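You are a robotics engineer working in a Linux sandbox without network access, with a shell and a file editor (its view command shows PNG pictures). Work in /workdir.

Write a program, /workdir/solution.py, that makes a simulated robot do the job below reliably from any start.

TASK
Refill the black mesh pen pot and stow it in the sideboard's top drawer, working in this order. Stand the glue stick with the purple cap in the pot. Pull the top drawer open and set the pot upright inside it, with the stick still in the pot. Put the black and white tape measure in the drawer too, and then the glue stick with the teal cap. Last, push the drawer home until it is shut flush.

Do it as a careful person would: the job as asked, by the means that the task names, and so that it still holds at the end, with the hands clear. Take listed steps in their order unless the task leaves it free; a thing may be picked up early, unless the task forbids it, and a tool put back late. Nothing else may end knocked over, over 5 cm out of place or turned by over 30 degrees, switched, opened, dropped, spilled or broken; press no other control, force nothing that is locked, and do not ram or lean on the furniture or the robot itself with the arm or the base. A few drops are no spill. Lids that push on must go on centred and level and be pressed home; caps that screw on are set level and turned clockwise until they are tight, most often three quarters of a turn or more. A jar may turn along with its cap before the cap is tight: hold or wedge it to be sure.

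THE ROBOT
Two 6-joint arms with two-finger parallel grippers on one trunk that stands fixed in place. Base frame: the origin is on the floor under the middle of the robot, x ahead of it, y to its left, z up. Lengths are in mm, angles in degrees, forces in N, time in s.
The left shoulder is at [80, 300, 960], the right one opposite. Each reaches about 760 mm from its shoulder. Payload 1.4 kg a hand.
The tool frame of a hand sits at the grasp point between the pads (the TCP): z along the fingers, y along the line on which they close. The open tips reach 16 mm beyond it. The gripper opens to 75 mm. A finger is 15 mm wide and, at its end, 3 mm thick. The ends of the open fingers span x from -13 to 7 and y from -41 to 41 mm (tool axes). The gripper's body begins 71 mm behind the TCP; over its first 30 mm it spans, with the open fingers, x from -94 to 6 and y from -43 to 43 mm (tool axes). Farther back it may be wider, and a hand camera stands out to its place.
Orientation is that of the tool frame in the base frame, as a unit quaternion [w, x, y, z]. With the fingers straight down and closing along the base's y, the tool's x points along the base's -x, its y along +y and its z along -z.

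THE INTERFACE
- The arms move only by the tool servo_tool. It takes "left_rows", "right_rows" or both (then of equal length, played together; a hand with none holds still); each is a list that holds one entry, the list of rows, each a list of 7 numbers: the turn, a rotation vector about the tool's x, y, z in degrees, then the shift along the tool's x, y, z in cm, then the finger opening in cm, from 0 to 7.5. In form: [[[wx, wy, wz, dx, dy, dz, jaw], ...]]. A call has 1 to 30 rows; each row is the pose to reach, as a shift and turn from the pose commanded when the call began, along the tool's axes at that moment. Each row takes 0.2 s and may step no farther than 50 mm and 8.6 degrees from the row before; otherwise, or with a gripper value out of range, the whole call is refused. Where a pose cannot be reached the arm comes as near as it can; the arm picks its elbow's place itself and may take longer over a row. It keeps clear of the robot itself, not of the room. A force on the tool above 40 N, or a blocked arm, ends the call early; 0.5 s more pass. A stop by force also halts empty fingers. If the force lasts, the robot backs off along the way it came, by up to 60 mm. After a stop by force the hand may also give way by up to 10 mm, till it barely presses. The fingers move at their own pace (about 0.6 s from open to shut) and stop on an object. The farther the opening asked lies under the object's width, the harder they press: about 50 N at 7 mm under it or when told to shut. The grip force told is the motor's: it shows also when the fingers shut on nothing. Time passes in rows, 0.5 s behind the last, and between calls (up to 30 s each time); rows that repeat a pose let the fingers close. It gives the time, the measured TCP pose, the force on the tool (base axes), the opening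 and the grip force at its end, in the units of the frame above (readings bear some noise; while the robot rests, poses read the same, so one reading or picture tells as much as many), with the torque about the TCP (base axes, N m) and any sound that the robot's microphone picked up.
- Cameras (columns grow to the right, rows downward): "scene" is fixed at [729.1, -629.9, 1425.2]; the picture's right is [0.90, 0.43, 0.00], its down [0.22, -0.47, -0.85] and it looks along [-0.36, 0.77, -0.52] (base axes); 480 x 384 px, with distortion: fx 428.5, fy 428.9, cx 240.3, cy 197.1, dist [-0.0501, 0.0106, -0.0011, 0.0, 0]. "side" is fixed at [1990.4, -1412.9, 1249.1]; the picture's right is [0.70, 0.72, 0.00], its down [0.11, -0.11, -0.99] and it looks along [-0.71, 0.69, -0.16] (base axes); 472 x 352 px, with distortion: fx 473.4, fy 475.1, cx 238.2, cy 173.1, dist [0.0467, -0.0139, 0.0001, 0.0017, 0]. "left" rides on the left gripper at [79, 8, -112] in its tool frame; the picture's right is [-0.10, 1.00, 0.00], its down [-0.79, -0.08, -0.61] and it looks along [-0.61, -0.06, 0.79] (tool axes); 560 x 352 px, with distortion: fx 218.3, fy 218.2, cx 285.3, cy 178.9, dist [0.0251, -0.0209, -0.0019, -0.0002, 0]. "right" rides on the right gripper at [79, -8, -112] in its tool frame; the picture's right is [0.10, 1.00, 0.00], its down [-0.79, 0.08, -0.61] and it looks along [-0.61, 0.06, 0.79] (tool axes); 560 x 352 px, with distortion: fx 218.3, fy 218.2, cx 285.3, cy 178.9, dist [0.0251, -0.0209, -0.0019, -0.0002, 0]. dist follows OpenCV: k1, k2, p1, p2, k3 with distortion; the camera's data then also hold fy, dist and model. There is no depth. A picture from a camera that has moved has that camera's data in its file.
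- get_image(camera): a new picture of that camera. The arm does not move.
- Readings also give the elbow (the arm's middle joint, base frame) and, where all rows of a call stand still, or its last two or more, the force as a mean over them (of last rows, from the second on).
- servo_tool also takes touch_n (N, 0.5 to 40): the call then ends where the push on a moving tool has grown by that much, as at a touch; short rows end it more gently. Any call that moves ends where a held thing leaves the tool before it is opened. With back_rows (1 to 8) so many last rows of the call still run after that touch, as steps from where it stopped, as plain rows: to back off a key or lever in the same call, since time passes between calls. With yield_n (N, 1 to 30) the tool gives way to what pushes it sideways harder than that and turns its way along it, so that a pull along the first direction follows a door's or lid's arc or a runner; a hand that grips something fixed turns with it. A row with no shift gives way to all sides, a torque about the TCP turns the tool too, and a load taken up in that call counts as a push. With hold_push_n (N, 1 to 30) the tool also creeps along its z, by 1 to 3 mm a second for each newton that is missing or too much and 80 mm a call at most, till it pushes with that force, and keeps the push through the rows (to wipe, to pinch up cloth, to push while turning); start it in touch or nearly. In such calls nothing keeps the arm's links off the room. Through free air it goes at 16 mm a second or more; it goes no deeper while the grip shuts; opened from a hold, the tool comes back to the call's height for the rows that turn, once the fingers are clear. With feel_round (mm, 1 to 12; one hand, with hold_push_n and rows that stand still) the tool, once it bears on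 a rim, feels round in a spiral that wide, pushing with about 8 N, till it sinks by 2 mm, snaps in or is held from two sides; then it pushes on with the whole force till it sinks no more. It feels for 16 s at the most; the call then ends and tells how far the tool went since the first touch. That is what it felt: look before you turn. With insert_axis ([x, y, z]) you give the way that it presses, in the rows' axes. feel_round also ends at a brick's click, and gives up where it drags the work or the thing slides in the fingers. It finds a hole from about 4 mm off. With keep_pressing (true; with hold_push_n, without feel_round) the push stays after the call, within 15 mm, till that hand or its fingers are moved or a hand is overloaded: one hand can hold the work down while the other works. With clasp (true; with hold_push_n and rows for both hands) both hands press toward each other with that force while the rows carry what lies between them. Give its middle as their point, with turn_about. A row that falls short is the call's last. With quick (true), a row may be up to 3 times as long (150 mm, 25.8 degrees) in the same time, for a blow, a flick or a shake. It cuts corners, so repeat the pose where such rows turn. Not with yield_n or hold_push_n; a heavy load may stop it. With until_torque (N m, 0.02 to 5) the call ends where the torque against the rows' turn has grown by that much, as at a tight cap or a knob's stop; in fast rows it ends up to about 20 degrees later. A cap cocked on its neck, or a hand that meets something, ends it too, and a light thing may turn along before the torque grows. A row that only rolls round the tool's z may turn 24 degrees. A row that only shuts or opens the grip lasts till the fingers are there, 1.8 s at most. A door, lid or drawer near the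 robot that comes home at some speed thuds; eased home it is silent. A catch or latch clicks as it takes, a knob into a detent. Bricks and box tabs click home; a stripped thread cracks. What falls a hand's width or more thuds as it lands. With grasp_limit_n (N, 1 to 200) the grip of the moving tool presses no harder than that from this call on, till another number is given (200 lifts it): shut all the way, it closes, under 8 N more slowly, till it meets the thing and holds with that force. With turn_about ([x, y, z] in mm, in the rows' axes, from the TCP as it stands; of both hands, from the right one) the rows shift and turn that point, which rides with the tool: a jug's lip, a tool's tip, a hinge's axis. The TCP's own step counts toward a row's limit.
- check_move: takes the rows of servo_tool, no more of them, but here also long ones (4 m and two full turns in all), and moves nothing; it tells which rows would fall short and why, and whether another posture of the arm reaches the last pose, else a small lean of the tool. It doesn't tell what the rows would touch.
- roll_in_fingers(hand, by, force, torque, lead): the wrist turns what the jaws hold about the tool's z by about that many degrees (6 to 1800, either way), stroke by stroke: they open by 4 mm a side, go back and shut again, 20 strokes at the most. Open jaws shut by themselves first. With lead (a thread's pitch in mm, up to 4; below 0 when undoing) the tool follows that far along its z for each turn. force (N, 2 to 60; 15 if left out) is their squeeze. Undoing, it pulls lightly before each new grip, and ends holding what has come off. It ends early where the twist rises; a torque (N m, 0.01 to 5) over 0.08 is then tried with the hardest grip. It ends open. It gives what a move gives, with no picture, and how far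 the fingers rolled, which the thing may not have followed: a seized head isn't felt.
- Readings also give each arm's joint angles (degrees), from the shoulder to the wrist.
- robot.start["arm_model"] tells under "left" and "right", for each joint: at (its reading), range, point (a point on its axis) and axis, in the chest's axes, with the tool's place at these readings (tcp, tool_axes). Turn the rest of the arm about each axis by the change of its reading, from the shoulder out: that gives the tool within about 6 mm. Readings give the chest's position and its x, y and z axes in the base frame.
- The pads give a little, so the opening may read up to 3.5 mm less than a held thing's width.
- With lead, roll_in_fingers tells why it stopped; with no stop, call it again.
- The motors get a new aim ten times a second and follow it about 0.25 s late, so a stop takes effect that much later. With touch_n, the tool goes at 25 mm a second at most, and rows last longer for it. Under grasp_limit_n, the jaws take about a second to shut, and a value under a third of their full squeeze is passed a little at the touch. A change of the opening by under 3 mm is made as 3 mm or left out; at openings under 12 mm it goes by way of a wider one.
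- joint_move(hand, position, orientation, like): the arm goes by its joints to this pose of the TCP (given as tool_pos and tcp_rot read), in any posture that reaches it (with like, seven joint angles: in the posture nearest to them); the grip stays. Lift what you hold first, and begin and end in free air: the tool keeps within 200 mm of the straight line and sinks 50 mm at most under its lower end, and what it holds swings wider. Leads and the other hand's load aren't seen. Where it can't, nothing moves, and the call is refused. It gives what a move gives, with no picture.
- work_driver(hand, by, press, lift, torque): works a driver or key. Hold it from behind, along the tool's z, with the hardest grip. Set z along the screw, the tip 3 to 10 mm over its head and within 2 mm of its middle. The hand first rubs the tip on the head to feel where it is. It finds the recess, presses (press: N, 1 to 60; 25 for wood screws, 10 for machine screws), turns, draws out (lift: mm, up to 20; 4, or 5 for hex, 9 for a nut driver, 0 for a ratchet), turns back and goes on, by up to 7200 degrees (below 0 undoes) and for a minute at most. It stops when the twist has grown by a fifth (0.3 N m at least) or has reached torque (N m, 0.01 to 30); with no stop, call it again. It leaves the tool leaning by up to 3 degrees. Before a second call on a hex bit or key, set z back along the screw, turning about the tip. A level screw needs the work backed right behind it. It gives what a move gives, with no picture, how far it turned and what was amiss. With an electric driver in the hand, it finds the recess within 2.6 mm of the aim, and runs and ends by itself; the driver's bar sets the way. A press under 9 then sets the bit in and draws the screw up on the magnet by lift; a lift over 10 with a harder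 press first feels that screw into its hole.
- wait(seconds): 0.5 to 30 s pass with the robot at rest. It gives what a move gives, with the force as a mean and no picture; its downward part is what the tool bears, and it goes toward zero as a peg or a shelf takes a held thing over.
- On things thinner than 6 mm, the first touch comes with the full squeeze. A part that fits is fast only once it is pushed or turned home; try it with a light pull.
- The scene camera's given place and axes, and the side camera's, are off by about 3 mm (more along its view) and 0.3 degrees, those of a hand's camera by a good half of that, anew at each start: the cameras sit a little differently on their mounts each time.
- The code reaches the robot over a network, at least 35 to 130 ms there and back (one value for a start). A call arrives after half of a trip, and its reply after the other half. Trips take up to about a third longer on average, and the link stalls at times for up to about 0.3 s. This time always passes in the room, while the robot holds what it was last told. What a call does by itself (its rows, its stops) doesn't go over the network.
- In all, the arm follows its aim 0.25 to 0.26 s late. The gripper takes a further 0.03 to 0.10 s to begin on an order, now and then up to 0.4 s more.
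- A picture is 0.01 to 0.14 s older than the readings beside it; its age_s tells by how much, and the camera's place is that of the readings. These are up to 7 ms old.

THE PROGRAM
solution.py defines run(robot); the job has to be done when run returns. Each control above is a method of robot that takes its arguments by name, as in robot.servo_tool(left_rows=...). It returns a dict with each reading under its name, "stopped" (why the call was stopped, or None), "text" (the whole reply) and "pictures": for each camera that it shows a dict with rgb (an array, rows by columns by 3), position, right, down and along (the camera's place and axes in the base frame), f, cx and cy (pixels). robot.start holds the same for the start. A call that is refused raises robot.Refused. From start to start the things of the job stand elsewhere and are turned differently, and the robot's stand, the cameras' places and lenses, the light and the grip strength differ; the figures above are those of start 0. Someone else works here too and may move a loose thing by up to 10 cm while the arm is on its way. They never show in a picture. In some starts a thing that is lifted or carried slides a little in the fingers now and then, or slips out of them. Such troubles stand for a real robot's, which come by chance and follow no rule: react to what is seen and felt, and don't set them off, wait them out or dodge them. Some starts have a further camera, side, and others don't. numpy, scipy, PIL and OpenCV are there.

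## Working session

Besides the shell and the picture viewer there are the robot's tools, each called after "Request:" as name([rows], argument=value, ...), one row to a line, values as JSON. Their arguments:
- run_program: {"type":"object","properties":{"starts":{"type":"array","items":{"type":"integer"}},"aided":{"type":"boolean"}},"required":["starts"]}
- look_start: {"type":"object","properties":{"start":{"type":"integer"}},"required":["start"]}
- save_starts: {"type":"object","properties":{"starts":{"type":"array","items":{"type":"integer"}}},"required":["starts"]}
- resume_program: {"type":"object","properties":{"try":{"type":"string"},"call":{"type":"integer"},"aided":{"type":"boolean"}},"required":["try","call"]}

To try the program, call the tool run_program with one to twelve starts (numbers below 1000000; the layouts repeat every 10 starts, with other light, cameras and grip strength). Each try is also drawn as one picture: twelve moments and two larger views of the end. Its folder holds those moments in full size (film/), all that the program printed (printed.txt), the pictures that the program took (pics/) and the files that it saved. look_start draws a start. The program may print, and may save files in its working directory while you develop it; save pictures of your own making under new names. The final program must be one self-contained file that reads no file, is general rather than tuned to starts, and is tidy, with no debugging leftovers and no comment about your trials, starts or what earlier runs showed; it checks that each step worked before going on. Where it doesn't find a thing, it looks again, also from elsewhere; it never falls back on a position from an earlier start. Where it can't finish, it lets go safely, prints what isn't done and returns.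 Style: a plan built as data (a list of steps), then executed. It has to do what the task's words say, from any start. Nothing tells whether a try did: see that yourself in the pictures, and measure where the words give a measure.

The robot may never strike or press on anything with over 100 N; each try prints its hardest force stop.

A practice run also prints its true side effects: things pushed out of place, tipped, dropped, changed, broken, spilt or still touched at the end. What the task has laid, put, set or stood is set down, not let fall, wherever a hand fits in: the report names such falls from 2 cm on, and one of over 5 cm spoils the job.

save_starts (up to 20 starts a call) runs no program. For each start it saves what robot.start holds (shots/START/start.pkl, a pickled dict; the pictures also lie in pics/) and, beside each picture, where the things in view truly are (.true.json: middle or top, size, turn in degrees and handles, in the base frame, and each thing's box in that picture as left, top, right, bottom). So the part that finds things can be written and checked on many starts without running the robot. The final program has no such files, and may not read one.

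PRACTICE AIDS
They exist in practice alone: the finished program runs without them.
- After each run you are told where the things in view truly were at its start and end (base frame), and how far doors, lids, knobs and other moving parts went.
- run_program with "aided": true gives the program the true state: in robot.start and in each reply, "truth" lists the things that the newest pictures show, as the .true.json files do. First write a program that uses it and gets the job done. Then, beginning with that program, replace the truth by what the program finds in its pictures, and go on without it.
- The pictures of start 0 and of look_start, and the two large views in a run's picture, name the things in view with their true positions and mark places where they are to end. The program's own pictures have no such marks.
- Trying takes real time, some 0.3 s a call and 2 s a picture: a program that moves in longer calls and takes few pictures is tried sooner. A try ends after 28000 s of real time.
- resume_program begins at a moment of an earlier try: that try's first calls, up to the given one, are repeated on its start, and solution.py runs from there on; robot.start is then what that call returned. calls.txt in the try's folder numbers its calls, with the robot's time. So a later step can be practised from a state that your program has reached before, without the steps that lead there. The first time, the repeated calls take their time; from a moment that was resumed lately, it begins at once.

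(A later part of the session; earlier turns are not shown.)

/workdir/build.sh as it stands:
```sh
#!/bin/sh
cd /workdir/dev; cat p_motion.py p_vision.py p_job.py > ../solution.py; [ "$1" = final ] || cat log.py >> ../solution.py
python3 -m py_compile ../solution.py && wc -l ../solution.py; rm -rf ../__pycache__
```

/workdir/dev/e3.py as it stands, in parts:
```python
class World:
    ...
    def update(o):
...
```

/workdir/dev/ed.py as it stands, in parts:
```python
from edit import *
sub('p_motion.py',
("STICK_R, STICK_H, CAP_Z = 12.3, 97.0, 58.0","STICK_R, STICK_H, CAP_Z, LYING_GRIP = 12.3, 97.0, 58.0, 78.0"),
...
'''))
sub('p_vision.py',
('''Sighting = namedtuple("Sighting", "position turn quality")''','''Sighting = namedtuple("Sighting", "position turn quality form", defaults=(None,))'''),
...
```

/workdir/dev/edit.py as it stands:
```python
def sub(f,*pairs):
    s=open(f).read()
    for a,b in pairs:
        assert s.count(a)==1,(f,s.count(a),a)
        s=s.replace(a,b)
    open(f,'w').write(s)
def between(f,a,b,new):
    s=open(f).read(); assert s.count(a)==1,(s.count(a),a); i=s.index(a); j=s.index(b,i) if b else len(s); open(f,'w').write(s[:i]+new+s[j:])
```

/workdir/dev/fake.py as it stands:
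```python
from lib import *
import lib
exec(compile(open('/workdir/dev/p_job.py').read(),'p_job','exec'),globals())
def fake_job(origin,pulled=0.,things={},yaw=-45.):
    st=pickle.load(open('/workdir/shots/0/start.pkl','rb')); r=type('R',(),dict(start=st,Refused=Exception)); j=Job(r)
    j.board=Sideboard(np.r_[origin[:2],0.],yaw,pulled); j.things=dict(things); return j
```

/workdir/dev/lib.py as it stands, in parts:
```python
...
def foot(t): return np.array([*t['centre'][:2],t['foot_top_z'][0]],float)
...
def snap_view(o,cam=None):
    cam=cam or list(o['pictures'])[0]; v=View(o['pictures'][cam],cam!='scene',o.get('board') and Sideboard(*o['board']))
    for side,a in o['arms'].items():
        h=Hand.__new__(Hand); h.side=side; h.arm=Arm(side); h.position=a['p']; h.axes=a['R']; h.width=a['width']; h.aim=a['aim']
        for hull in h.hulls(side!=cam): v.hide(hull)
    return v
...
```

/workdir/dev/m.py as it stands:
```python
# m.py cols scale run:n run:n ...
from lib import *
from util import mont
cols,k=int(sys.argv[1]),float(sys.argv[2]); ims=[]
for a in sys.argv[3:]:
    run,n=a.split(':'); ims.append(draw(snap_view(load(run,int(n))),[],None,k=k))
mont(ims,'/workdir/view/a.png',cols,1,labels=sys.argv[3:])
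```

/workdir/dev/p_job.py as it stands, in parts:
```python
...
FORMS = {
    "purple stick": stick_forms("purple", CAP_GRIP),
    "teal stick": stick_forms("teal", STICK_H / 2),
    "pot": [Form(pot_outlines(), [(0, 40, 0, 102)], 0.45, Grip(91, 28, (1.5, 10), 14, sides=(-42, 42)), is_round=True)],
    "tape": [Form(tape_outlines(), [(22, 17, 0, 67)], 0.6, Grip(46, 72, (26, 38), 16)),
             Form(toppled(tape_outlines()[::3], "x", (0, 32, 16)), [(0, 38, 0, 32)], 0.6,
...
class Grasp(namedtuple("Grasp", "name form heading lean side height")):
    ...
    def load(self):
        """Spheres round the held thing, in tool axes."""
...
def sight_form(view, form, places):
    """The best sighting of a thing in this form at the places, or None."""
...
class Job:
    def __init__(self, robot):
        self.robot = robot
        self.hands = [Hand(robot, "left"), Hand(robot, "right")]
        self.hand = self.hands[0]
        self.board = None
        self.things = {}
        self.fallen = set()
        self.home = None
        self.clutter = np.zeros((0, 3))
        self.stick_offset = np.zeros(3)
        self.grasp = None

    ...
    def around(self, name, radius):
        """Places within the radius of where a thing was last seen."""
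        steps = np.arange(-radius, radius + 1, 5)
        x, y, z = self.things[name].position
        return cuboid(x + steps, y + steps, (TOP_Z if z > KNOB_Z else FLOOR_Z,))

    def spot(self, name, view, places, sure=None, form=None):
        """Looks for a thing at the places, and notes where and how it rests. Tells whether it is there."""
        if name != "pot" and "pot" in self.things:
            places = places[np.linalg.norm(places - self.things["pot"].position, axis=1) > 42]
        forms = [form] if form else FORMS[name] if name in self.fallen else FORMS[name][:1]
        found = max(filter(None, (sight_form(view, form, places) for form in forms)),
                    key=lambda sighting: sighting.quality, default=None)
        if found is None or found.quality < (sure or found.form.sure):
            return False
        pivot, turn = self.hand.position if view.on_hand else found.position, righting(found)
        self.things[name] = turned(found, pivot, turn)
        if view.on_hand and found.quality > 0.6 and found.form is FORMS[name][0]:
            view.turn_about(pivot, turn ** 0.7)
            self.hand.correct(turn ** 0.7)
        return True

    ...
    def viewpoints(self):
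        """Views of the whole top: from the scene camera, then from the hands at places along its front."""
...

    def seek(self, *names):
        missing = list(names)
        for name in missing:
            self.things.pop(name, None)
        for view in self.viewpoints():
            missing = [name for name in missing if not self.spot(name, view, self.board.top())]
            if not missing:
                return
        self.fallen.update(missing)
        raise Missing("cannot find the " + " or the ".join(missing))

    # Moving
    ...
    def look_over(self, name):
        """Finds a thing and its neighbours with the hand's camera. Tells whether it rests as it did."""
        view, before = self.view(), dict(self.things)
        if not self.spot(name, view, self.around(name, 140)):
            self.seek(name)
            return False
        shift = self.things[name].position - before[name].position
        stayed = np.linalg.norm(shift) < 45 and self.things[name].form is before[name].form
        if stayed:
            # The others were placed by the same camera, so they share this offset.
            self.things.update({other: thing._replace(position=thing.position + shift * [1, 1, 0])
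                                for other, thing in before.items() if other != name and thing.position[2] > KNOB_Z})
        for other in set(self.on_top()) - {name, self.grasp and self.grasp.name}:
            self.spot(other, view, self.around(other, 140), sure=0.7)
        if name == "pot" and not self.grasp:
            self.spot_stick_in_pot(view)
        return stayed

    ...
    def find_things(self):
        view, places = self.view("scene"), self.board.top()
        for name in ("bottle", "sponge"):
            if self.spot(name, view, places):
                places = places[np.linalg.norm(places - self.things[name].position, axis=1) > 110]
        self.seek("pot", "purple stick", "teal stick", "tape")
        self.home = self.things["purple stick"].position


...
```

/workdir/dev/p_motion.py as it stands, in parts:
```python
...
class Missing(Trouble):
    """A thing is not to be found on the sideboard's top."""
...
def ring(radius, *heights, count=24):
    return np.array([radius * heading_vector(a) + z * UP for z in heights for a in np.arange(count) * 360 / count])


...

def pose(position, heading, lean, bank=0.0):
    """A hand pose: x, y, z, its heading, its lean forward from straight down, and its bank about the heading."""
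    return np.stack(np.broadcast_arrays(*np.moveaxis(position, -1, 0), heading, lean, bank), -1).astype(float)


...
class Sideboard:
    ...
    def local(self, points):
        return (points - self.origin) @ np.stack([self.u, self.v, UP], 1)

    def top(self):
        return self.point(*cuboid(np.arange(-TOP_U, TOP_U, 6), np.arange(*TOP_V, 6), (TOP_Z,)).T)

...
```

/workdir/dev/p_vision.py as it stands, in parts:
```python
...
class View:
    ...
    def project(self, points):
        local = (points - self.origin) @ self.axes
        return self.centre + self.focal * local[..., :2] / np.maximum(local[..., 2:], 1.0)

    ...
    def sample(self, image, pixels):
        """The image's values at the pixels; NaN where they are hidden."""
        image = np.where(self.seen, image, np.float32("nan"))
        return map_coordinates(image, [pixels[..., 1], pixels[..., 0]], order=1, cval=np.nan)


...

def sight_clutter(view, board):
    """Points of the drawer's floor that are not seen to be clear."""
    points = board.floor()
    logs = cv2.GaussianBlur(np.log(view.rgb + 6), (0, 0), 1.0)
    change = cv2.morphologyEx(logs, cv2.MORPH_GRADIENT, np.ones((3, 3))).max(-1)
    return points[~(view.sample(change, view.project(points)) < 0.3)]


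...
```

```bash
cd /workdir/dev && cat > e1.py <<'EOF'
from edit import *
sub('p_vision.py',('''def sight_clutter(view, board):''','''def sight_bare_top(view, board):
    """Places on the top with some of its wood showing round them, unlike those on a mat."""
    places = board.top()
    wood = view.sample(view.colours["wood"], view.project(places[:, None] + ring(55, 0, count=12)))
    return places[np.nan_to_num(wood, nan=0.3).mean(1) > 0.2]


def sight_clutter(view, board):'''))
sub('p_job.py',('''    def seek(self, *names):
        missing = list(names)
        for name in missing:
            self.things.pop(name, None)
        for view in self.viewpoints():
            missing = [name for name in missing if not self.spot(name, view, self.board.top())]
''','''    def seek(self, *names):
        """Looks for things all over the top, except where a close look has just failed to show them."""
        missing = list(names)
        empty = [self.things.pop(name).position for name in names if name in self.things]
        for view in self.viewpoints():
            places = apart(sight_bare_top(view, self.board), empty, 40)
            missing = [name for name in missing if not self.spot(name, view, places)]
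'''),
('''            places = places[np.linalg.norm(places - self.things["pot"].position, axis=1) > 42]
''','''            places = apart(places, [self.things["pot"].position], 42)
'''),
('''                places = places[np.linalg.norm(places - self.things[name].position, axis=1) > 110]
''','''                places = apart(places, [self.things[name].position], 110)
'''))
sub('p_motion.py',('''def pose(position, heading''','''def apart(places, others, gap):
    """The places that lie farther than the gap from all the others."""
    return places[(np.linalg.norm(places[:, None] - np.reshape(others, (-1, 3)), axis=2) > gap).all(1)]


def pose(position, heading'''))
EOF
python3 e1.py && cat > t22.py <<'EOF'
from fake import *
NAMES={'pot':'pen pot','tape':'tape measure','purple stick':'glue stick','teal stick':'glue stick'}
bad=0;n=0;second=[]
for d in sorted(glob.glob('/workdir/runs/01[23456789]_*')+glob.glob('/workdir/runs/020_*')):
    fs=sorted(glob.glob(d+'/snap_*scene_x.pkl'))
    if len(fs)<3: continue
    o=pickle.load(open(fs[2],'rb'))
    if 'truth' not in o or not fs[2].endswith('003_scene_x.pkl'): continue
    v=snap_view(o,'scene'); b=Sideboard(*o['board']); j=fake_job(b.origin,yaw=b.yaw); places=sight_bare_top(v,b); r=[]
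    for name in ("pot", "purple stick", "teal stick", "tape"):
        ok=j.spot(name,v,places); n+=1
        e=min([np.linalg.norm(foot(t)-j.things[name].position) for t in o['truth'] if t['name']==NAMES[name]],default=-1) if ok else 999
        q=j.things[name].quality if ok else 0
        s=sight_form(v,FORMS[name][0],apart(apart(places,[j.things['pot'].position],42),[j.things[name].position],60)) if ok else None
        second.append((s.quality if s else 0,name,q,d.split('/')[-1],b.local(s.position)[:2] if s else 0))
        if e>12 or q<0.62: print(d.split('/')[-1],name,'err %.0f q %.2f'%(e,q))
print(n); second.sort(key=lambda x:-x[0])
for x in second[:14]: print(x)
EOF
time python3 t22.py
```

```text
013_start105 tape err 17 q 0.82
013_start106 teal stick err 14 q 0.88
013_start106 tape err 999 q 0.00
014_start2 tape err 12 q 0.92
014_start5 purple stick err 14 q 0.82
014_start5 teal stick err 13 q 0.84
014_start5 tape err 16 q 0.98
015_start2 tape err 12 q 0.92
015_start5 pot err 12 q 0.75
015_start5 purple stick err 15 q 0.81
015_start5 teal stick err 13 q 0.84
015_start5 tape err 16 q 0.98
018_start2 teal stick err 14 q 0.67
018_start2 tape err 12 q 0.92
018_start5 pot err 12 q 0.76
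018_start5 purple stick err 14 q 0.82
018_start5 teal stick err 13 q 0.84
018_start5 tape err 16 q 0.98
019_start8 tape err 19 q 0.94
020_start112 tape err 13 q 0.97
020_start113 purple stick err 13 q 0.89
020_start113 teal stick err 14 q 0.71
020_start113 tape err 16 q 0.97
156
(np.float64(0.6086507584597612), 'tape', np.float64(0.9681596143218902), '015_start7', array([-428.7,   45.6]))
(np.float64(0.6086507584597612), 'tape', np.float64(0.9681596143218902), '018_start7', array([-428.7,   45.6]))
(np.float64(0.6086500021251472), 'tape', np.float64(0.9681596143218902), '014_start7', array([-428.7,   45.6]))
(np.float64(0.6050129907199038), 'tape', np.float64(0.9012477890740314), '020_start117', array([-428. ,   50.2]))
(np.float64(0.6049333746748953), 'tape', np.float64(0.9472132062583206), '020_start118', array([-481.9,   71.2]))
(np.float64(0.5882593857837255), 'tape', np.float64(0.9440420327799308), '019_start8', array([-470.7,   70.9]))
(np.float64(0.5813007679894813), 'tape', np.float64(0.8400254875779872), '013_start109', array([-243.8,  411.8]))
(np.float64(0.5608920612268978), 'tape', np.float64(0.9833985258769555), '015_start5', array([283.3, 179.3]))
(np.float64(0.5608709537320667), 'tape', np.float64(0.9835003522944155), '014_start5', array([283.3, 179.4]))
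(np.float64(0.5608709537320667), 'tape', np.float64(0.9835003750212183), '018_start5', array([283.3, 179.4]))
(np.float64(0.5588108979591554), 'tape', np.float64(0.6959459459459462), '013_start108', array([-477.5,   67. ]))
(np.float64(0.5561236159669029), 'tape', np.float64(0.9979815938670955), '013_start107', array([-429.9,   42.9]))
(np.float64(0.5539662714411573), 'tape', np.float64(0.9286258786719839), '012_start47', array([-431.1,   48.7]))
(np.float64(0.5431693480160349), 'tape', np.float64(0.9261969688450964), '013_start47', array([-429.6,   49. ]))
real	1m37.242s
user	1m30.059s
sys	0m6.881s
```

```bash
cd /workdir/dev && cat > e1.py <<'EOF'
from edit import *
sub('p_job.py',('''        """Looks for things all over the top, except where a close look has just failed to show them."""
        missing = list(names)
        empty = [self.things.pop(name).position for name in names if name in self.things]
        for view in self.viewpoints():
            places = apart(sight_bare_top(view, self.board), empty, 40)
''','''        """Looks for things all over the top, except where a close look has shown none."""
        missing = list(names)
        for name in missing:
            self.things.pop(name, None)
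        for view in self.viewpoints():
            places = apart(sight_bare_top(view, self.board), self.empty, 40)
'''),
('''        self.fallen.update(missing)
        raise Missing(''','''        self.fallen.update(missing)
        self.empty.clear()
        raise Missing('''),
('''        self.fallen = set()
''','''        self.fallen = set()
        self.empty = []
'''),
('''        if not self.spot(name, view, self.around(name, 140)):
            self.seek(name)
''','''        if not self.spot(name, view, self.around(name, 140)):
            self.empty.append(before[name].position)
            self.seek(name)
'''))
EOF
python3 e1.py && cd .. && ./build.sh && cat dev/inject.py inj.sh && grep -a -n -B12 -A30 "left the tool" runs/020_start116/log.txt | cut -c1-250 | head -90
```

```text
1405 ../solution.py

# ==== practice: injected troubles ====
RNG = np.random.default_rng()
DONE = set()
_check = Job.check_grip
def check_grip(self):
    g = self.grasp
    key = g and g.name
    if g and key in SLIP and key not in DONE:
        DONE.add(key); h = self.hand; height, tilt = SLIP[key]
        a = RNG.uniform(0, 2 * np.pi) if key != 'tape' else np.pi / 2 * RNG.choice([-1, 1])
        h.move(shifted(h.aim, (height - 30) * UP) + [0, 0, 0, 0, tilt * np.cos(a), tilt * np.sin(a)], speed=100)
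        log('INJECT slip %s' % key); h.grip(h.width + 20)
        h.move(shifted(h.aim, 90 * UP) - [0, 0, 0, 0, tilt * np.cos(a), tilt * np.sin(a)], speed=100); h.grip(0)
    _check(self)
Job.check_grip = check_grip
_pick = Job.pick
def pick(self, name, *a):
    if name in MOVE and ('m', name) not in DONE and name in self.things:
        DONE.add(('m', name)); t = self.things[name]; d = MOVE[name] * heading_vector(RNG.uniform(0, 360))
        self.things[name] = t._replace(position=t.position + d); log('INJECT move %s %s' % (name, fmt(d)))
    return _pick(self, name, *a)
Job.pick = pick
#!/bin/sh
# inj.sh "SLIP dict" "MOVE dict"
/workdir/build.sh; printf '\nSLIP = %s\nMOVE = %s\n' "$1" "$2" >> /workdir/solution.py; cat /workdir/dev/inject.py >> /workdir/solution.py
227-  l #76 t130 aim [484.3 325.6 883.3 -20.6 20.0 0.0] err [-3.6 1.3 0.3] F [-4.8 0.1 0.6] w28.1  
228-  l #77 t131 aim [487.9 324.2 882.9 -20.6 20.0 0.0] err [-2.9 0.4 0.1] F [-4.4 -0.2 -0.3] w28.1  
229-  snap 19 left
230-     T glue stick [463.0, 292.0, 852.0] tilt 0 z [804.0, 901.0]
231-     T pen pot [469.0, 290.0, 849.0] tilt 0 z [800.0, 898.0]
232-     T tape measure [210.0, 543.0, 833.0] tilt 1 z [800.0, 867.0]
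233-     T glue stick [377.0, 573.0, 848.0] tilt 0 z [800.0, 897.0]
234-  < spot (pot,.,[449.5 266.3 800.0 449.5 271.3 800.0],0.4,form) True S([469.5 285.8 793.9] yaw149 tilt0 q0.50) raw S([470.5 283.7 794.7] yaw149 tilt2 q0.50) droop [-2.4 1.1 0.8]
235- < close_in  True 
236- l #79 t133 aim [487.9 324.2 882.9 -20.6 20.0 0.0] err [-2.0 0.6 0.6] F [-4.3 -0.4 0.0] w4.6  
237- l #80 t135 aim [487.9 324.2 912.9 -20.6 20.0 0.0] err [-4.6 0.6 -11.7] F [-1.5 0.4 -2.9] w4.6   H[glu [13.7 -37.4 27.7]/3] H[pen [9.0 -37.1 33.5]/3]
238- joint_move
239: l #82 t138 aim [458.0 322.5 1012.9 -20.6 20.0 0.0] err [2.2 1.3 -13.4] F [-0.7 -0.8 -0.1] w0.0  stopped in row 7 (left hand): the held thing left the tool; the commanded pose is now the measured one RESYNC
240- l #83 t140 aim [460.3 323.7 999.4 -20.6 19.3 -0.2] err [-0.1 0.1 0.1] F [0.5 1.0 -0.5] w0.0  
241- !! TROUBLE the pot slipped out of the fingers
242-=== stow (pot,(100,135))
243-> pick (pot,.)
244- > seek (pot)
245-  > travel (left,[270.0 390.0 1040.0 20.0 20.0 0.0])
246-   l #84 t142 aim [270.0 390.0 1040.0 20.0 20.0 0.0] err [2.5 0.3 0.2] F [1.7 -0.9 1.8] w0.0  
247-  > travel (right,[270.0 -390.0 1040.0 -20.0 20.0 0.0])
248-  snap 20 scene
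249-     T glue stick [474.0, 397.0, 815.0] tilt 91 z [798.0, 833.0]
250-     T pen pot [465.0, 377.0, 839.0] tilt 91 z [782.0, 897.0]
251-     T tape measure [210.0, 543.0, 833.0] tilt 1 z [800.0, 867.0]
252-     T glue stick [377.0, 573.0, 848.0] tilt 0 z [800.0, 897.0]
253-  < spot (pot,.,[8.4 647.9 800.0 12.7 652.1 800.0]) False None raw S([614.3 641.5 800.0] yaw-32 tilt0 q0.29) droop [-2.4 1.1 0.8]
254-  > travel (left,[318.0 442.3 1030.0 28.9 15.0 0.0])
255-   l #86 t144 aim [318.0 442.3 1030.0 28.9 15.0 0.0] err [-1.2 -2.1 -1.0] F [-2.7 -1.8 -2.8] w0.0  
256-  snap 21 left
257-     T glue stick [474.0, 397.0, 815.0] tilt 91 z [798.0, 833.0]
258-     T pen pot [465.0, 377.0, 839.0] tilt 91 z [782.0, 897.0]
259-     T tape measure [210.0, 543.0, 833.0] tilt 1 z [800.0, 867.0]
260-     T glue stick [377.0, 573.0, 848.0] tilt 0 z [800.0, 897.0]
261-  < spot (pot,.,[8.4 647.9 800.0 12.7 652.1 800.0]) False None raw S([568.5 663.8 799.2] yaw-152 tilt0 q0.30) droop [-2.4 1.1 0.8]
262-  > travel (left,[484.6 288.6 1030.0 -1.5 20.0 0.0])
263-   l #88 t148 aim [484.6 288.6 1030.0 -1.5 20.0 0.0] err [-0.6 -0.0 2.5] F [-5.8 1.1 -3.5] w0.0  
264-  snap 22 left
265-     T glue stick [474.0, 397.0, 815.0] tilt 91 z [798.0, 833.0]
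266-     T pen pot [465.0, 377.0, 839.0] tilt 91 z [782.0, 897.0]
267-     T tape measure [210.0, 543.0, 833.0] tilt 1 z [800.0, 867.0]
268-     T glue stick [377.0, 573.0, 848.0] tilt 0 z [800.0, 897.0]
269-  < spot (pot,.,[8.4 647.9 800.0 12.7 652.1 800.0]) False None raw S([935.4 62.4 799.5] yaw177 tilt0 q0.28) droop [-2.4 1.1 0.8]
```

```bash
cd /workdir/dev && python3 m.py 2 1.3 020_start116:20 020_start116:22 020_start116:21 020_start116:19; ls ../runs/020_start116 | head -30; cat ../runs/020_start116/printed.txt
```

```text
calls.txt
film
film.png
log.txt
pics
printed.txt
snap_001_scene_x.pkl
snap_002_right_x.pkl
snap_003_scene_x.pkl
snap_004_scene_x.pkl
snap_005_left_x.pkl
snap_006_left_x.pkl
snap_007_left_x.pkl
snap_008_left_x.pkl
snap_009_left_x.pkl
snap_010_left_x.pkl
snap_011_right_x.pkl
snap_012_right_x.pkl
snap_013_right_x.pkl
snap_014_right_x.pkl
snap_015_left_x.pkl
snap_016_left_x.pkl
snap_017_left_x.pkl
snap_018_left_x.pkl
snap_019_left_x.pkl
snap_020_scene_x.pkl
snap_021_left_x.pkl
snap_022_left_x.pkl
snap_023_left_x.pkl
snap_024_left_x.pkl
set the pot in the drawer: the pot slipped out of the fingers
cannot find the pot
set the pot in the drawer: the check failed
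cannot find the pot
set the pot in the drawer: the check failed
cannot find the pot
set the pot in the drawer: the check failed
cannot find the pot
set the pot in the drawer: the check failed
cannot find the pot
set the pot in the drawer: the check failed
Not done: set the pot in the drawer; put the tape measure in the drawer; put the teal glue stick in the drawer; push the drawer shut; take the hands clear
```

View /workdir/view/a.png

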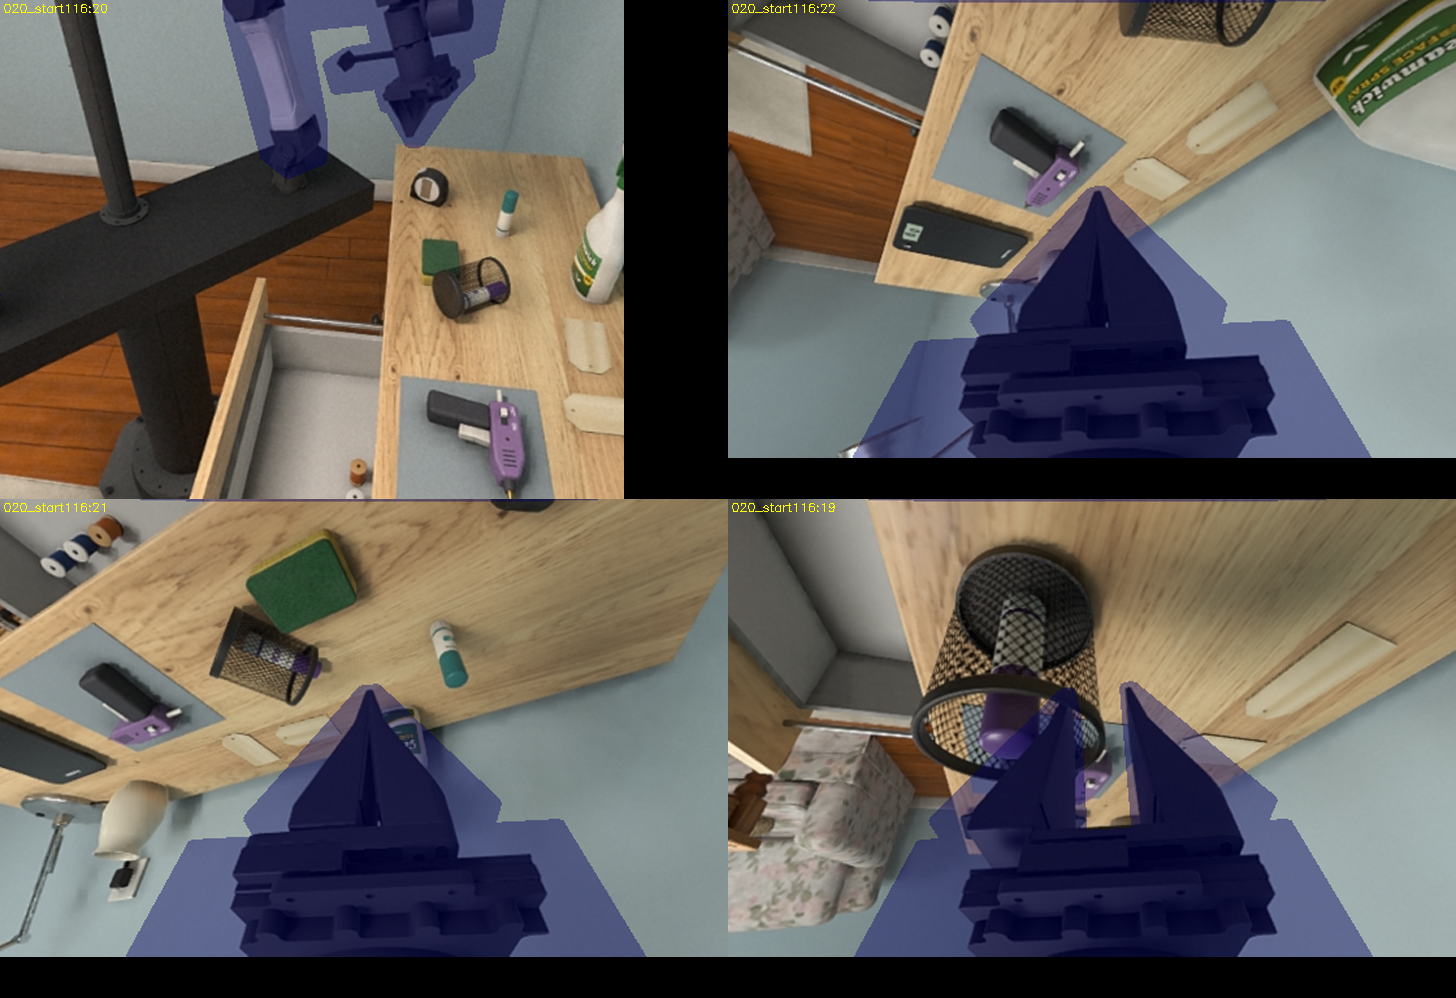

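Request:
run_program(starts=[111,120,121,122,123,124,125,126,127,128,129], aided=true)

```text
start 111: the program ran to its end; ended at 304 s after 170 calls; force stops 0; side effects: none; picture: runs/021_start111/film.png
truly, at the start (base frame, mm): glue stick middle [596.0, 360.0, 848.0], turned 125.0 degrees; pen pot middle [489.0, 289.0, 849.0], turned -114.0 degrees; top craft sideboard drawer middle [639.0, 215.0, 630.0], slid to 0.0 (shut 0.0, open 308.0); tape measure middle [313.0, 517.0, 833.0], turned 53.0 degrees; glue stick middle [408.0, 554.0, 848.0], turned -158.0 degrees; sponge middle [410.0, 368.0, 816.0]; spray bottle trigger middle [568.0, 577.0, 1025.0], turned to -0.0 degrees (shut 0.0, open 20.0); spray bottle middle [594.0, 552.0, 935.0], turned -45.0 degrees
truly, at the end (base frame, mm): glue stick middle [700.0, 123.0, 628.0], turned 82.0 degrees; pen pot middle [696.0, 121.0, 624.0], turned -158.0 degrees; top craft sideboard drawer middle [639.0, 215.0, 630.0], slid to -0.0 (shut 0.0, open 308.0); tape measure middle [645.0, 221.0, 609.0], turned -62.0 degrees; glue stick middle [587.0, 220.0, 624.0], turned 118.0 degrees; sponge middle [410.0, 368.0, 816.0]; spray bottle trigger middle [568.0, 577.0, 1025.0], turned to -0.0 degrees (shut 0.0, open 20.0); spray bottle middle [594.0, 552.0, 935.0], turned -45.0 degrees
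truly, parts that move: top craft sideboard drawer slides from 0 (shut) to 308 (open) mm: 0 at the start, 0 to 243.3 on the way, -0 at the end; spray bottle trigger turns from 0 (shut) to 20 (open) degrees: -0 at the start, -0 to -0 on the way, -0 at the end; hot glue stick slides from 0 (shut) to 29 (open) mm: 0 at the start, 0 to 0 on the way, 0 at the end; glue gun switch slides from 0 (shut) to 10 (open) mm: 0 at the start, 0 to 0 on the way, 0 at the end; glue gun trigger slides from 0 (shut) to 10 (open) mm: -0 at the start, -0 to -0 on the way, -0 at the end; middle craft sideboard drawer slides from 0 (shut) to 308 (open) mm: 0 at the start, 0 to 0 on the way, 0 at the end; craft scale tare button slides from 0 (shut) to 2 (open) mm: -0 at the start, -0 to -0 on the way, -0 at the end; left craft sideboard door turns from 0 (shut) to 108 (open) degrees: 0 at the start, 0 to 0 on the way, 0 at the end

start 120: the program ran to its end; ended at 314 s after 182 calls; force stops 0; side effects: none; picture: runs/021_start120/film.png
truly, at the start (base frame, mm): glue stick middle [565.0, 477.0, 848.0], turned -44.0 degrees; pen pot middle [601.0, 255.0, 849.0], turned 120.0 degrees; top craft sideboard drawer middle [675.0, 180.0, 630.0], slid to 0.0 (shut 0.0, open 308.0); tape measure middle [322.0, 447.0, 833.0], turned -5.0 degrees; glue stick middle [466.0, 487.0, 848.0], turned 131.0 degrees; sponge middle [445.0, 332.0, 816.0]; spray bottle trigger middle [603.0, 542.0, 1025.0], turned to -0.0 degrees (shut 0.0, open 20.0); spray bottle middle [629.0, 516.0, 935.0], turned -45.0 degrees
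truly, at the end (base frame, mm): glue stick middle [730.0, 115.0, 628.0], turned -157.0 degrees; pen pot middle [724.0, 110.0, 624.0], turned 60.0 degrees; top craft sideboard drawer middle [675.0, 180.0, 630.0], slid to -0.0 (shut 0.0, open 308.0); tape measure middle [677.0, 203.0, 609.0], turned -64.0 degrees; glue stick middle [610.0, 206.0, 624.0], turned 83.0 degrees; sponge middle [445.0, 332.0, 816.0]; spray bottle trigger middle [603.0, 542.0, 1025.0], turned to -0.0 degrees (shut 0.0, open 20.0); spray bottle middle [629.0, 516.0, 935.0], turned -45.0 degrees
truly, parts that move: top craft sideboard drawer slides from 0 (shut) to 308 (open) mm: 0 at the start, 0 to 254.2 on the way, -0 at the end; spray bottle trigger turns from 0 (shut) to 20 (open) degrees: -0 at the start, -0 to -0 on the way, -0 at the end; hot glue stick slides from 0 (shut) to 29 (open) mm: 0 at the start, 0 to 0 on the way, 0 at the end; glue gun switch slides from 0 (shut) to 10 (open) mm: 0 at the start, 0 to 0 on the way, 0 at the end; glue gun trigger slides from 0 (shut) to 10 (open) mm: -0 at the start, -0 to -0 on the way, -0 at the end; middle craft sideboard drawer slides from 0 (shut) to 308 (open) mm: 0 at the start, 0 to 0 on the way, 0 at the end; craft scale tare button slides from 0 (shut) to 2 (open) mm: -0 at the start, -0 to -0 on the way, -0 at the end; left craft sideboard door turns from 0 (shut) to 108 (open) degrees: 0 at the start, 0 to 0 on the way, 0 at the end

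start 121: the program ran to its end; ended at 301 s after 171 calls; force stops 0; side effects: none; picture: runs/021_start121/film.png
truly, at the start (base frame, mm): glue stick middle [596.0, 360.0, 848.0], turned 125.0 degrees; pen pot middle [489.0, 289.0, 849.0], turned -114.0 degrees; top craft sideboard drawer middle [639.0, 215.0, 630.0], slid to 0.0 (shut 0.0, open 308.0); tape measure middle [313.0, 517.0, 833.0], turned 53.0 degrees; glue stick middle [408.0, 554.0, 848.0], turned -158.0 degrees; sponge middle [410.0, 368.0, 816.0]; spray bottle trigger middle [568.0, 577.0, 1025.0], turned to -0.0 degrees (shut 0.0, open 20.0); spray bottle middle [594.0, 552.0, 935.0], turned -45.0 degrees
truly, at the end (base frame, mm): glue stick middle [690.0, 132.0, 628.0], turned 84.0 degrees; pen pot middle [684.0, 129.0, 624.0], turned -164.0 degrees; top craft sideboard drawer middle [639.0, 215.0, 630.0], slid to -0.0 (shut 0.0, open 308.0); tape measure middle [639.0, 225.0, 609.0], turned -62.0 degrees; glue stick middle [580.0, 224.0, 624.0], turned 119.0 degrees; sponge middle [410.0, 368.0, 816.0]; spray bottle trigger middle [568.0, 577.0, 1025.0], turned to -0.0 degrees (shut 0.0, open 20.0); spray bottle middle [594.0, 552.0, 935.0], turned -45.0 degrees
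truly, parts that move: top craft sideboard drawer slides from 0 (shut) to 308 (open) mm: 0 at the start, 0 to 241.2 on the way, -0 at the end; spray bottle trigger turns from 0 (shut) to 20 (open) degrees: -0 at the start, -0 to -0 on the way, -0 at the end; hot glue stick slides from 0 (shut) to 29 (open) mm: 0 at the start, 0 to 0 on the way, 0 at the end; glue gun switch slides from 0 (shut) to 10 (open) mm: 0 at the start, 0 to 0 on the way, 0 at the end; glue gun trigger slides from 0 (shut) to 10 (open) mm: -0 at the start, -0 to -0 on the way, -0 at the end; middle craft sideboard drawer slides from 0 (shut) to 308 (open) mm: 0 at the start, 0 to 0 on the way, 0 at the end; craft scale tare button slides from 0 (shut) to 2 (open) mm: -0 at the start, -0 to -0 on the way, -0 at the end; left craft sideboard door turns from 0 (shut) to 108 (open) degrees: 0 at the start, 0 to 0 on the way, 0 at the end

start 122: the program ran to its end; ended at 320 s after 184 calls; force stops 0; side effects: none; picture: runs/021_start122/film.png
truly, at the start (base frame, mm): glue stick middle [554.0, 366.0, 848.0], turned 100.0 degrees; pen pot middle [485.0, 286.0, 849.0], turned -142.0 degrees; top craft sideboard drawer middle [604.0, 250.0, 630.0], slid to 0.0 (shut 0.0, open 308.0); tape measure middle [362.0, 511.0, 833.0], turned 62.0 degrees; glue stick middle [342.0, 582.0, 848.0], turned -118.0 degrees; sponge middle [375.0, 403.0, 816.0]; spray bottle trigger middle [533.0, 613.0, 1025.0], turned to -0.0 degrees (shut 0.0, open 20.0); spray bottle middle [559.0, 587.0, 935.0], turned -45.0 degrees; tip of the white bud sprig middle [383.0, -719.0, 726.0], turned to -0.0 degrees (shut 0.0, open 30.0)
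truly, at the end (base frame, mm): glue stick middle [672.0, 185.0, 628.0], turned 27.0 degrees; pen pot middle [673.0, 187.0, 624.0], turned 173.0 degrees; top craft sideboard drawer middle [604.0, 250.0, 630.0], slid to -0.0 (shut 0.0, open 308.0); tape measure middle [609.0, 273.0, 609.0], turned -13.0 degrees; glue stick middle [533.0, 273.0, 624.0], turned -180.0 degrees; sponge middle [375.0, 403.0, 816.0]; spray bottle trigger middle [533.0, 613.0, 1025.0], turned to -0.0 degrees (shut 0.0, open 20.0); spray bottle middle [559.0, 587.0, 935.0], turned -45.0 degrees
truly, parts that move: top craft sideboard drawer slides from 0 (shut) to 308 (open) mm: 0 at the start, 0 to 256.7 on the way, -0 at the end; spray bottle trigger turns from 0 (shut) to 20 (open) degrees: -0 at the start, -0 to -0 on the way, -0 at the end; tip of the white bud sprig turns from 0 (shut) to 30 (open) degrees: -0 at the start, -0 to -0 on the way, -0 at the end; glue gun trigger slides from 0 (shut) to 10 (open) mm: -0 at the start, -0 to -0 on the way, -0 at the end; glue gun switch slides from 0 (shut) to 10 (open) mm: 0 at the start, 0 to 0 on the way, 0 at the end; hot glue stick slides from 0 (shut) to 29 (open) mm: 0 at the start, 0 to 0 on the way, 0 at the end; craft scale tare button slides from 0 (shut) to 2 (open) mm: -0 at the start, -0 to -0 on the way, -0 at the end; middle craft sideboard drawer slides from 0 (shut) to 308 (open) mm: 0 at the start, 0 to 0 on the way, 0 at the end

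start 123: the program ran to its end; ended at 321 s after 179 calls; force stops 0; side effects: none; picture: runs/021_start123/film.png
truly, at the start (base frame, mm): glue stick middle [506.0, 390.0, 848.0], turned -155.0 degrees; pen pot middle [526.0, 212.0, 849.0], turned 141.0 degrees; top craft sideboard drawer middle [675.0, 180.0, 630.0], slid to 0.0 (shut 0.0, open 308.0); tape measure middle [271.0, 517.0, 833.0], turned -173.0 degrees; glue stick middle [492.0, 498.0, 848.0], turned -178.0 degrees; sponge middle [445.0, 332.0, 816.0]; spray bottle trigger middle [603.0, 542.0, 1025.0], turned to -0.0 degrees (shut 0.0, open 20.0); spray bottle middle [629.0, 516.0, 935.0], turned -45.0 degrees
truly, at the end (base frame, mm): glue stick middle [716.0, 101.0, 628.0], turned 172.0 degrees; pen pot middle [722.0, 103.0, 624.0], turned 128.0 degrees; top craft sideboard drawer middle [675.0, 180.0, 630.0], slid to -0.0 (shut 0.0, open 308.0); tape measure middle [671.0, 204.0, 609.0], turned 118.0 degrees; glue stick middle [617.0, 198.0, 624.0], turned 72.0 degrees; sponge middle [445.0, 332.0, 816.0]; spray bottle trigger middle [603.0, 542.0, 1025.0], turned to -0.0 degrees (shut 0.0, open 20.0); spray bottle middle [629.0, 516.0, 935.0], turned -45.0 degrees
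truly, parts that move: top craft sideboard drawer slides from 0 (shut) to 308 (open) mm: 0 at the start, 0 to 263.5 on the way, -0 at the end; spray bottle trigger turns from 0 (shut) to 20 (open) degrees: -0 at the start, -0 to -0 on the way, -0 at the end; glue gun trigger slides from 0 (shut) to 10 (open) mm: -0 at the start, -0 to -0 on the way, -0 at the end; hot glue stick slides from 0 (shut) to 29 (open) mm: 0 at the start, 0 to 0 on the way, 0 at the end; glue gun switch slides from 0 (shut) to 10 (open) mm: 0 at the start, 0 to 0 on the way, 0 at the end; middle craft sideboard drawer slides from 0 (shut) to 308 (open) mm: 0 at the start, 0 to 0 on the way, 0 at the end; craft scale tare button slides from 0 (shut) to 2 (open) mm: -0 at the start, -0 to -0 on the way, -0 at the end; left craft sideboard door turns from 0 (shut) to 108 (open) degrees: 0 at the start, 0 to 0 on the way, 0 at the end

start 124: the program ran to its end; ended at 320 s after 189 calls; force stops 0; side effects: none; picture: runs/021_start124/film.png
truly, at the start (base frame, mm): glue stick middle [636.0, 395.0, 848.0], turned -59.0 degrees; pen pot middle [531.0, 166.0, 849.0], turned -38.0 degrees; top craft sideboard drawer middle [675.0, 180.0, 630.0], slid to 0.0 (shut 0.0, open 308.0); tape measure middle [373.0, 480.0, 833.0], turned 158.0 degrees; glue stick middle [521.0, 411.0, 848.0], turned 175.0 degrees; sponge middle [445.0, 332.0, 816.0]; spray bottle trigger middle [603.0, 542.0, 1025.0], turned to -0.0 degrees (shut 0.0, open 20.0); spray bottle middle [629.0, 516.0, 935.0], turned -45.0 degrees
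truly, at the end (base frame, mm): glue stick middle [722.0, 118.0, 628.0], turned -83.0 degrees; pen pot middle [726.0, 109.0, 624.0], turned -28.0 degrees; top craft sideboard drawer middle [675.0, 180.0, 630.0], slid to -0.0 (shut 0.0, open 308.0); tape measure middle [697.0, 203.0, 609.0], turned 112.0 degrees; glue stick middle [629.0, 191.0, 624.0], turned 137.0 degrees; sponge middle [445.0, 332.0, 816.0]; spray bottle trigger middle [603.0, 542.0, 1025.0], turned to -0.0 degrees (shut 0.0, open 20.0); spray bottle middle [629.0, 516.0, 935.0], turned -45.0 degrees
truly, parts that move: top craft sideboard drawer slides from 0 (shut) to 308 (open) mm: 0 at the start, 0 to 261.7 on the way, -0 at the end; spray bottle trigger turns from 0 (shut) to 20 (open) degrees: -0 at the start, -0 to -0 on the way, -0 at the end; hot glue stick slides from 0 (shut) to 29 (open) mm: 0 at the start, 0 to 0 on the way, 0 at the end; glue gun switch slides from 0 (shut) to 10 (open) mm: 0 at the start, 0 to 0 on the way, 0 at the end; glue gun trigger slides from 0 (shut) to 10 (open) mm: -0 at the start, -0 to -0 on the way, -0 at the end; middle craft sideboard drawer slides from 0 (shut) to 308 (open) mm: 0 at the start, 0 to 0 on the way, 0 at the end; left craft sideboard door turns from 0 (shut) to 108 (open) degrees: 0 at the start, 0 to 0 on the way, 0 at the end

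start 125: the program ran to its end; ended at 324 s after 179 calls; force stops 0; side effects: none; picture: runs/021_start125/film.png
truly, at the start (base frame, mm): glue stick middle [482.0, 421.0, 848.0], turned -102.0 degrees; pen pot middle [527.0, 244.0, 849.0], turned -132.0 degrees; top craft sideboard drawer middle [639.0, 215.0, 630.0], slid to 0.0 (shut 0.0, open 308.0); tape measure middle [396.0, 527.0, 833.0], turned 91.0 degrees; glue stick middle [525.0, 371.0, 848.0], turned 1.0 degrees; sponge middle [410.0, 368.0, 816.0]; spray bottle trigger middle [568.0, 577.0, 1025.0], turned to -0.0 degrees (shut 0.0, open 20.0); spray bottle middle [594.0, 552.0, 935.0], turned -45.0 degrees
truly, at the end (base frame, mm): glue stick middle [673.0, 118.0, 628.0], turned -85.0 degrees; pen pot middle [680.0, 124.0, 624.0], turned -152.0 degrees; top craft sideboard drawer middle [639.0, 215.0, 630.0], slid to -0.0 (shut 0.0, open 308.0); tape measure middle [640.0, 212.0, 609.0], turned -47.0 degrees; glue stick middle [576.0, 218.0, 624.0], turned -31.0 degrees; sponge middle [410.0, 368.0, 816.0]; spray bottle trigger middle [568.0, 577.0, 1025.0], turned to -0.0 degrees (shut 0.0, open 20.0); spray bottle middle [594.0, 552.0, 935.0], turned -45.0 degrees
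truly, parts that move: top craft sideboard drawer slides from 0 (shut) to 308 (open) mm: 0 at the start, 0 to 238.3 on the way, -0 at the end; spray bottle trigger turns from 0 (shut) to 20 (open) degrees: -0 at the start, -0 to -0 on the way, -0 at the end; hot glue stick slides from 0 (shut) to 29 (open) mm: 0 at the start, 0 to 0 on the way, 0 at the end; glue gun switch slides from 0 (shut) to 10 (open) mm: 0 at the start, 0 to 0 on the way, 0 at the end; glue gun trigger slides from 0 (shut) to 10 (open) mm: -0 at the start, -0 to -0 on the way, -0 at the end; middle craft sideboard drawer slides from 0 (shut) to 308 (open) mm: 0 at the start, 0 to 0 on the way, 0 at the end; craft scale tare button slides from 0 (shut) to 2 (open) mm: -0 at the start, -0 to -0 on the way, -0 at the end

start 126: the program ran to its end; ended at 339 s after 187 calls; force stops 0; side effects: none; picture: runs/021_start126/film.png
truly, at the start (base frame, mm): glue stick middle [418.0, 499.0, 848.0], turned 66.0 degrees; pen pot middle [469.0, 291.0, 849.0], turned -142.0 degrees; top craft sideboard drawer middle [604.0, 250.0, 630.0], slid to 0.0 (shut 0.0, open 308.0); tape measure middle [210.0, 543.0, 833.0], turned -162.0 degrees; glue stick middle [377.0, 573.0, 848.0], turned -82.0 degrees; sponge middle [375.0, 403.0, 816.0]; spray bottle trigger middle [533.0, 613.0, 1025.0], turned to -0.0 degrees (shut 0.0, open 20.0); spray bottle middle [559.0, 587.0, 935.0], turned -45.0 degrees
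truly, at the end (base frame, mm): glue stick middle [665.0, 191.0, 628.0], turned 29.0 degrees; pen pot middle [672.0, 188.0, 624.0], turned 171.0 degrees; top craft sideboard drawer middle [604.0, 250.0, 630.0], slid to -0.0 (shut 0.0, open 308.0); tape measure middle [610.0, 271.0, 609.0], turned 119.0 degrees; glue stick middle [560.0, 254.0, 624.0], turned 154.0 degrees; sponge middle [375.0, 403.0, 816.0]; spray bottle trigger middle [533.0, 613.0, 1025.0], turned to -0.0 degrees (shut 0.0, open 20.0); spray bottle middle [559.0, 587.0, 935.0], turned -45.0 degrees
truly, parts that move: top craft sideboard drawer slides from 0 (shut) to 308 (open) mm: 0 at the start, 0 to 251.8 on the way, -0 at the end; spray bottle trigger turns from 0 (shut) to 20 (open) degrees: -0 at the start, -0 to -0 on the way, -0 at the end; hot glue stick slides from 0 (shut) to 29 (open) mm: 0 at the start, 0 to 0 on the way, 0 at the end; glue gun switch slides from 0 (shut) to 10 (open) mm: 0 at the start, 0 to 0 on the way, 0 at the end; glue gun trigger slides from 0 (shut) to 10 (open) mm: -0 at the start, -0 to -0 on the way, -0 at the end; middle craft sideboard drawer slides from 0 (shut) to 308 (open) mm: 0 at the start, 0 to 0 on the way, 0 at the end; left craft sideboard door turns from 0 (shut) to 108 (open) degrees: 0 at the start, 0 to 0 on the way, 0 at the end; craft scale tare button slides from 0 (shut) to 2 (open) mm: -0 at the start, -0 to -0 on the way, -0 at the end

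start 127: the program ran to its end; ended at 328 s after 194 calls; force stops 0; side effects: none; picture: runs/021_start127/film.png
truly, at the start (base frame, mm): glue stick middle [528.0, 493.0, 848.0], turned -143.0 degrees; pen pot middle [602.0, 397.0, 849.0], turned -37.0 degrees; top craft sideboard drawer middle [675.0, 250.0, 630.0], slid to 0.0 (shut 0.0, open 308.0); tape measure middle [274.0, 526.0, 833.0], turned -75.0 degrees; glue stick middle [411.0, 554.0, 848.0], turned 87.0 degrees; sponge middle [445.0, 403.0, 816.0]; spray bottle trigger middle [603.0, 613.0, 1025.0], turned to -0.0 degrees (shut 0.0, open 20.0); spray bottle middle [629.0, 587.0, 935.0], turned -45.0 degrees
truly, at the end (base frame, mm): glue stick middle [724.0, 171.0, 628.0], turned 120.0 degrees; pen pot middle [723.0, 172.0, 624.0], turned -129.0 degrees; top craft sideboard drawer middle [675.0, 250.0, 630.0], slid to -0.0 (shut 0.0, open 308.0); tape measure middle [676.0, 266.0, 609.0], turned 121.0 degrees; glue stick middle [615.0, 262.0, 624.0], turned -12.0 degrees; sponge middle [445.0, 403.0, 816.0]; spray bottle trigger middle [603.0, 613.0, 1025.0], turned to -0.0 degrees (shut 0.0, open 20.0); spray bottle middle [629.0, 587.0, 935.0], turned -45.0 degrees
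truly, parts that move: top craft sideboard drawer slides from 0 (shut) to 308 (open) mm: 0 at the start, 0 to 268.5 on the way, -0 at the end; spray bottle trigger turns from 0 (shut) to 20 (open) degrees: -0 at the start, -0 to -0 on the way, -0 at the end; hot glue stick slides from 0 (shut) to 29 (open) mm: 0 at the start, 0 to 0 on the way, 0 at the end; glue gun switch slides from 0 (shut) to 10 (open) mm: 0 at the start, 0 to 0 on the way, 0 at the end; glue gun trigger slides from 0 (shut) to 10 (open) mm: -0 at the start, -0 to -0 on the way, -0 at the end; middle craft sideboard drawer slides from 0 (shut) to 308 (open) mm: 0 at the start, 0 to 0 on the way, 0 at the end; craft scale tare button slides from 0 (shut) to 2 (open) mm: -0 at the start, -0 to -0 on the way, -0 at the end; left craft sideboard door turns from 0 (shut) to 108 (open) degrees: 0 at the start, 0 to 0 on the way, 0 at the end

start 128: the program ran to its end; ended at 301 s after 172 calls; force stops 0; side effects: none; picture: runs/021_start128/film.png
truly, at the start (base frame, mm): glue stick middle [450.0, 302.0, 848.0], turned 121.0 degrees; pen pot middle [542.0, 224.0, 849.0], turned 46.0 degrees; top craft sideboard drawer middle [639.0, 215.0, 630.0], slid to 0.0 (shut 0.0, open 308.0); tape measure middle [230.0, 545.0, 833.0], turned -92.0 degrees; glue stick middle [363.0, 474.0, 848.0], turned 101.0 degrees; sponge middle [410.0, 368.0, 816.0]; spray bottle trigger middle [568.0, 577.0, 1025.0], turned to -0.0 degrees (shut 0.0, open 20.0); spray bottle middle [594.0, 552.0, 935.0], turned -45.0 degrees
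truly, at the end (base frame, mm): glue stick middle [716.0, 143.0, 628.0], turned 84.0 degrees; pen pot middle [716.0, 142.0, 624.0], turned 7.0 degrees; top craft sideboard drawer middle [639.0, 215.0, 630.0], slid to -0.0 (shut 0.0, open 308.0); tape measure middle [652.0, 213.0, 609.0], turned 137.0 degrees; glue stick middle [572.0, 234.0, 624.0], turned 55.0 degrees; sponge middle [410.0, 368.0, 816.0]; spray bottle trigger middle [568.0, 577.0, 1025.0], turned to -0.0 degrees (shut 0.0, open 20.0); spray bottle middle [594.0, 552.0, 935.0], turned -45.0 degrees
truly, parts that move: top craft sideboard drawer slides from 0 (shut) to 308 (open) mm: 0 at the start, 0 to 237.3 on the way, -0 at the end; spray bottle trigger turns from 0 (shut) to 20 (open) degrees: -0 at the start, -0 to -0 on the way, -0 at the end; hot glue stick slides from 0 (shut) to 29 (open) mm: 0 at the start, 0 to 0 on the way, 0 at the end; glue gun switch slides from 0 (shut) to 10 (open) mm: 0 at the start, 0 to 0 on the way, 0 at the end; glue gun trigger slides from 0 (shut) to 10 (open) mm: -0 at the start, -0 to -0 on the way, -0 at the end; middle craft sideboard drawer slides from 0 (shut) to 308 (open) mm: 0 at the start, 0 to 0 on the way, 0 at the end; left craft sideboard door turns from 0 (shut) to 108 (open) degrees: 0 at the start, 0 to 0 on the way, 0 at the end

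start 129: the program ran to its end; ended at 302 s after 175 calls; force stops 0; side effects: none; picture: runs/021_start129/film.png
truly, at the start (base frame, mm): glue stick middle [440.0, 457.0, 848.0], turned -62.0 degrees; pen pot middle [563.0, 206.0, 849.0], turned 41.0 degrees; top craft sideboard drawer middle [675.0, 180.0, 630.0], slid to 0.0 (shut 0.0, open 308.0); tape measure middle [277.0, 507.0, 833.0], turned 55.0 degrees; glue stick middle [366.0, 469.0, 848.0], turned -103.0 degrees; sponge middle [445.0, 332.0, 816.0]; spray bottle trigger middle [603.0, 542.0, 1025.0], turned to -0.0 degrees (shut 0.0, open 20.0); spray bottle middle [629.0, 516.0, 935.0], turned -45.0 degrees
truly, at the end (base frame, mm): glue stick middle [727.0, 106.0, 628.0], turned -124.0 degrees; pen pot middle [731.0, 99.0, 624.0], turned 10.0 degrees; top craft sideboard drawer middle [675.0, 180.0, 630.0], slid to -0.0 (shut 0.0, open 308.0); tape measure middle [687.0, 191.0, 609.0], turned -47.0 degrees; glue stick middle [605.0, 219.0, 624.0], turned -152.0 degrees; sponge middle [445.0, 332.0, 816.0]; spray bottle trigger middle [603.0, 542.0, 1025.0], turned to -0.0 degrees (shut 0.0, open 20.0); spray bottle middle [629.0, 516.0, 935.0], turned -45.0 degrees
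truly, parts that move: top craft sideboard drawer slides from 0 (shut) to 308 (open) mm: 0 at the start, 0 to 243.8 on the way, -0 at the end; spray bottle trigger turns from 0 (shut) to 20 (open) degrees: -0 at the start, -0 to -0 on the way, -0 at the end; hot glue stick slides from 0 (shut) to 29 (open) mm: 0 at the start, 0 to 0 on the way, 0 at the end; glue gun switch slides from 0 (shut) to 10 (open) mm: 0 at the start, 0 to 0 on the way, 0 at the end; glue gun trigger slides from 0 (shut) to 10 (open) mm: -0 at the start, -0 to -0 on the way, -0 at the end; middle craft sideboard drawer slides from 0 (shut) to 308 (open) mm: 0 at the start, 0 to 0 on the way, 0 at the end; left craft sideboard door turns from 0 (shut) to 108 (open) degrees: 0 at the start, 0 to 0 on the way, 0 at the end
```

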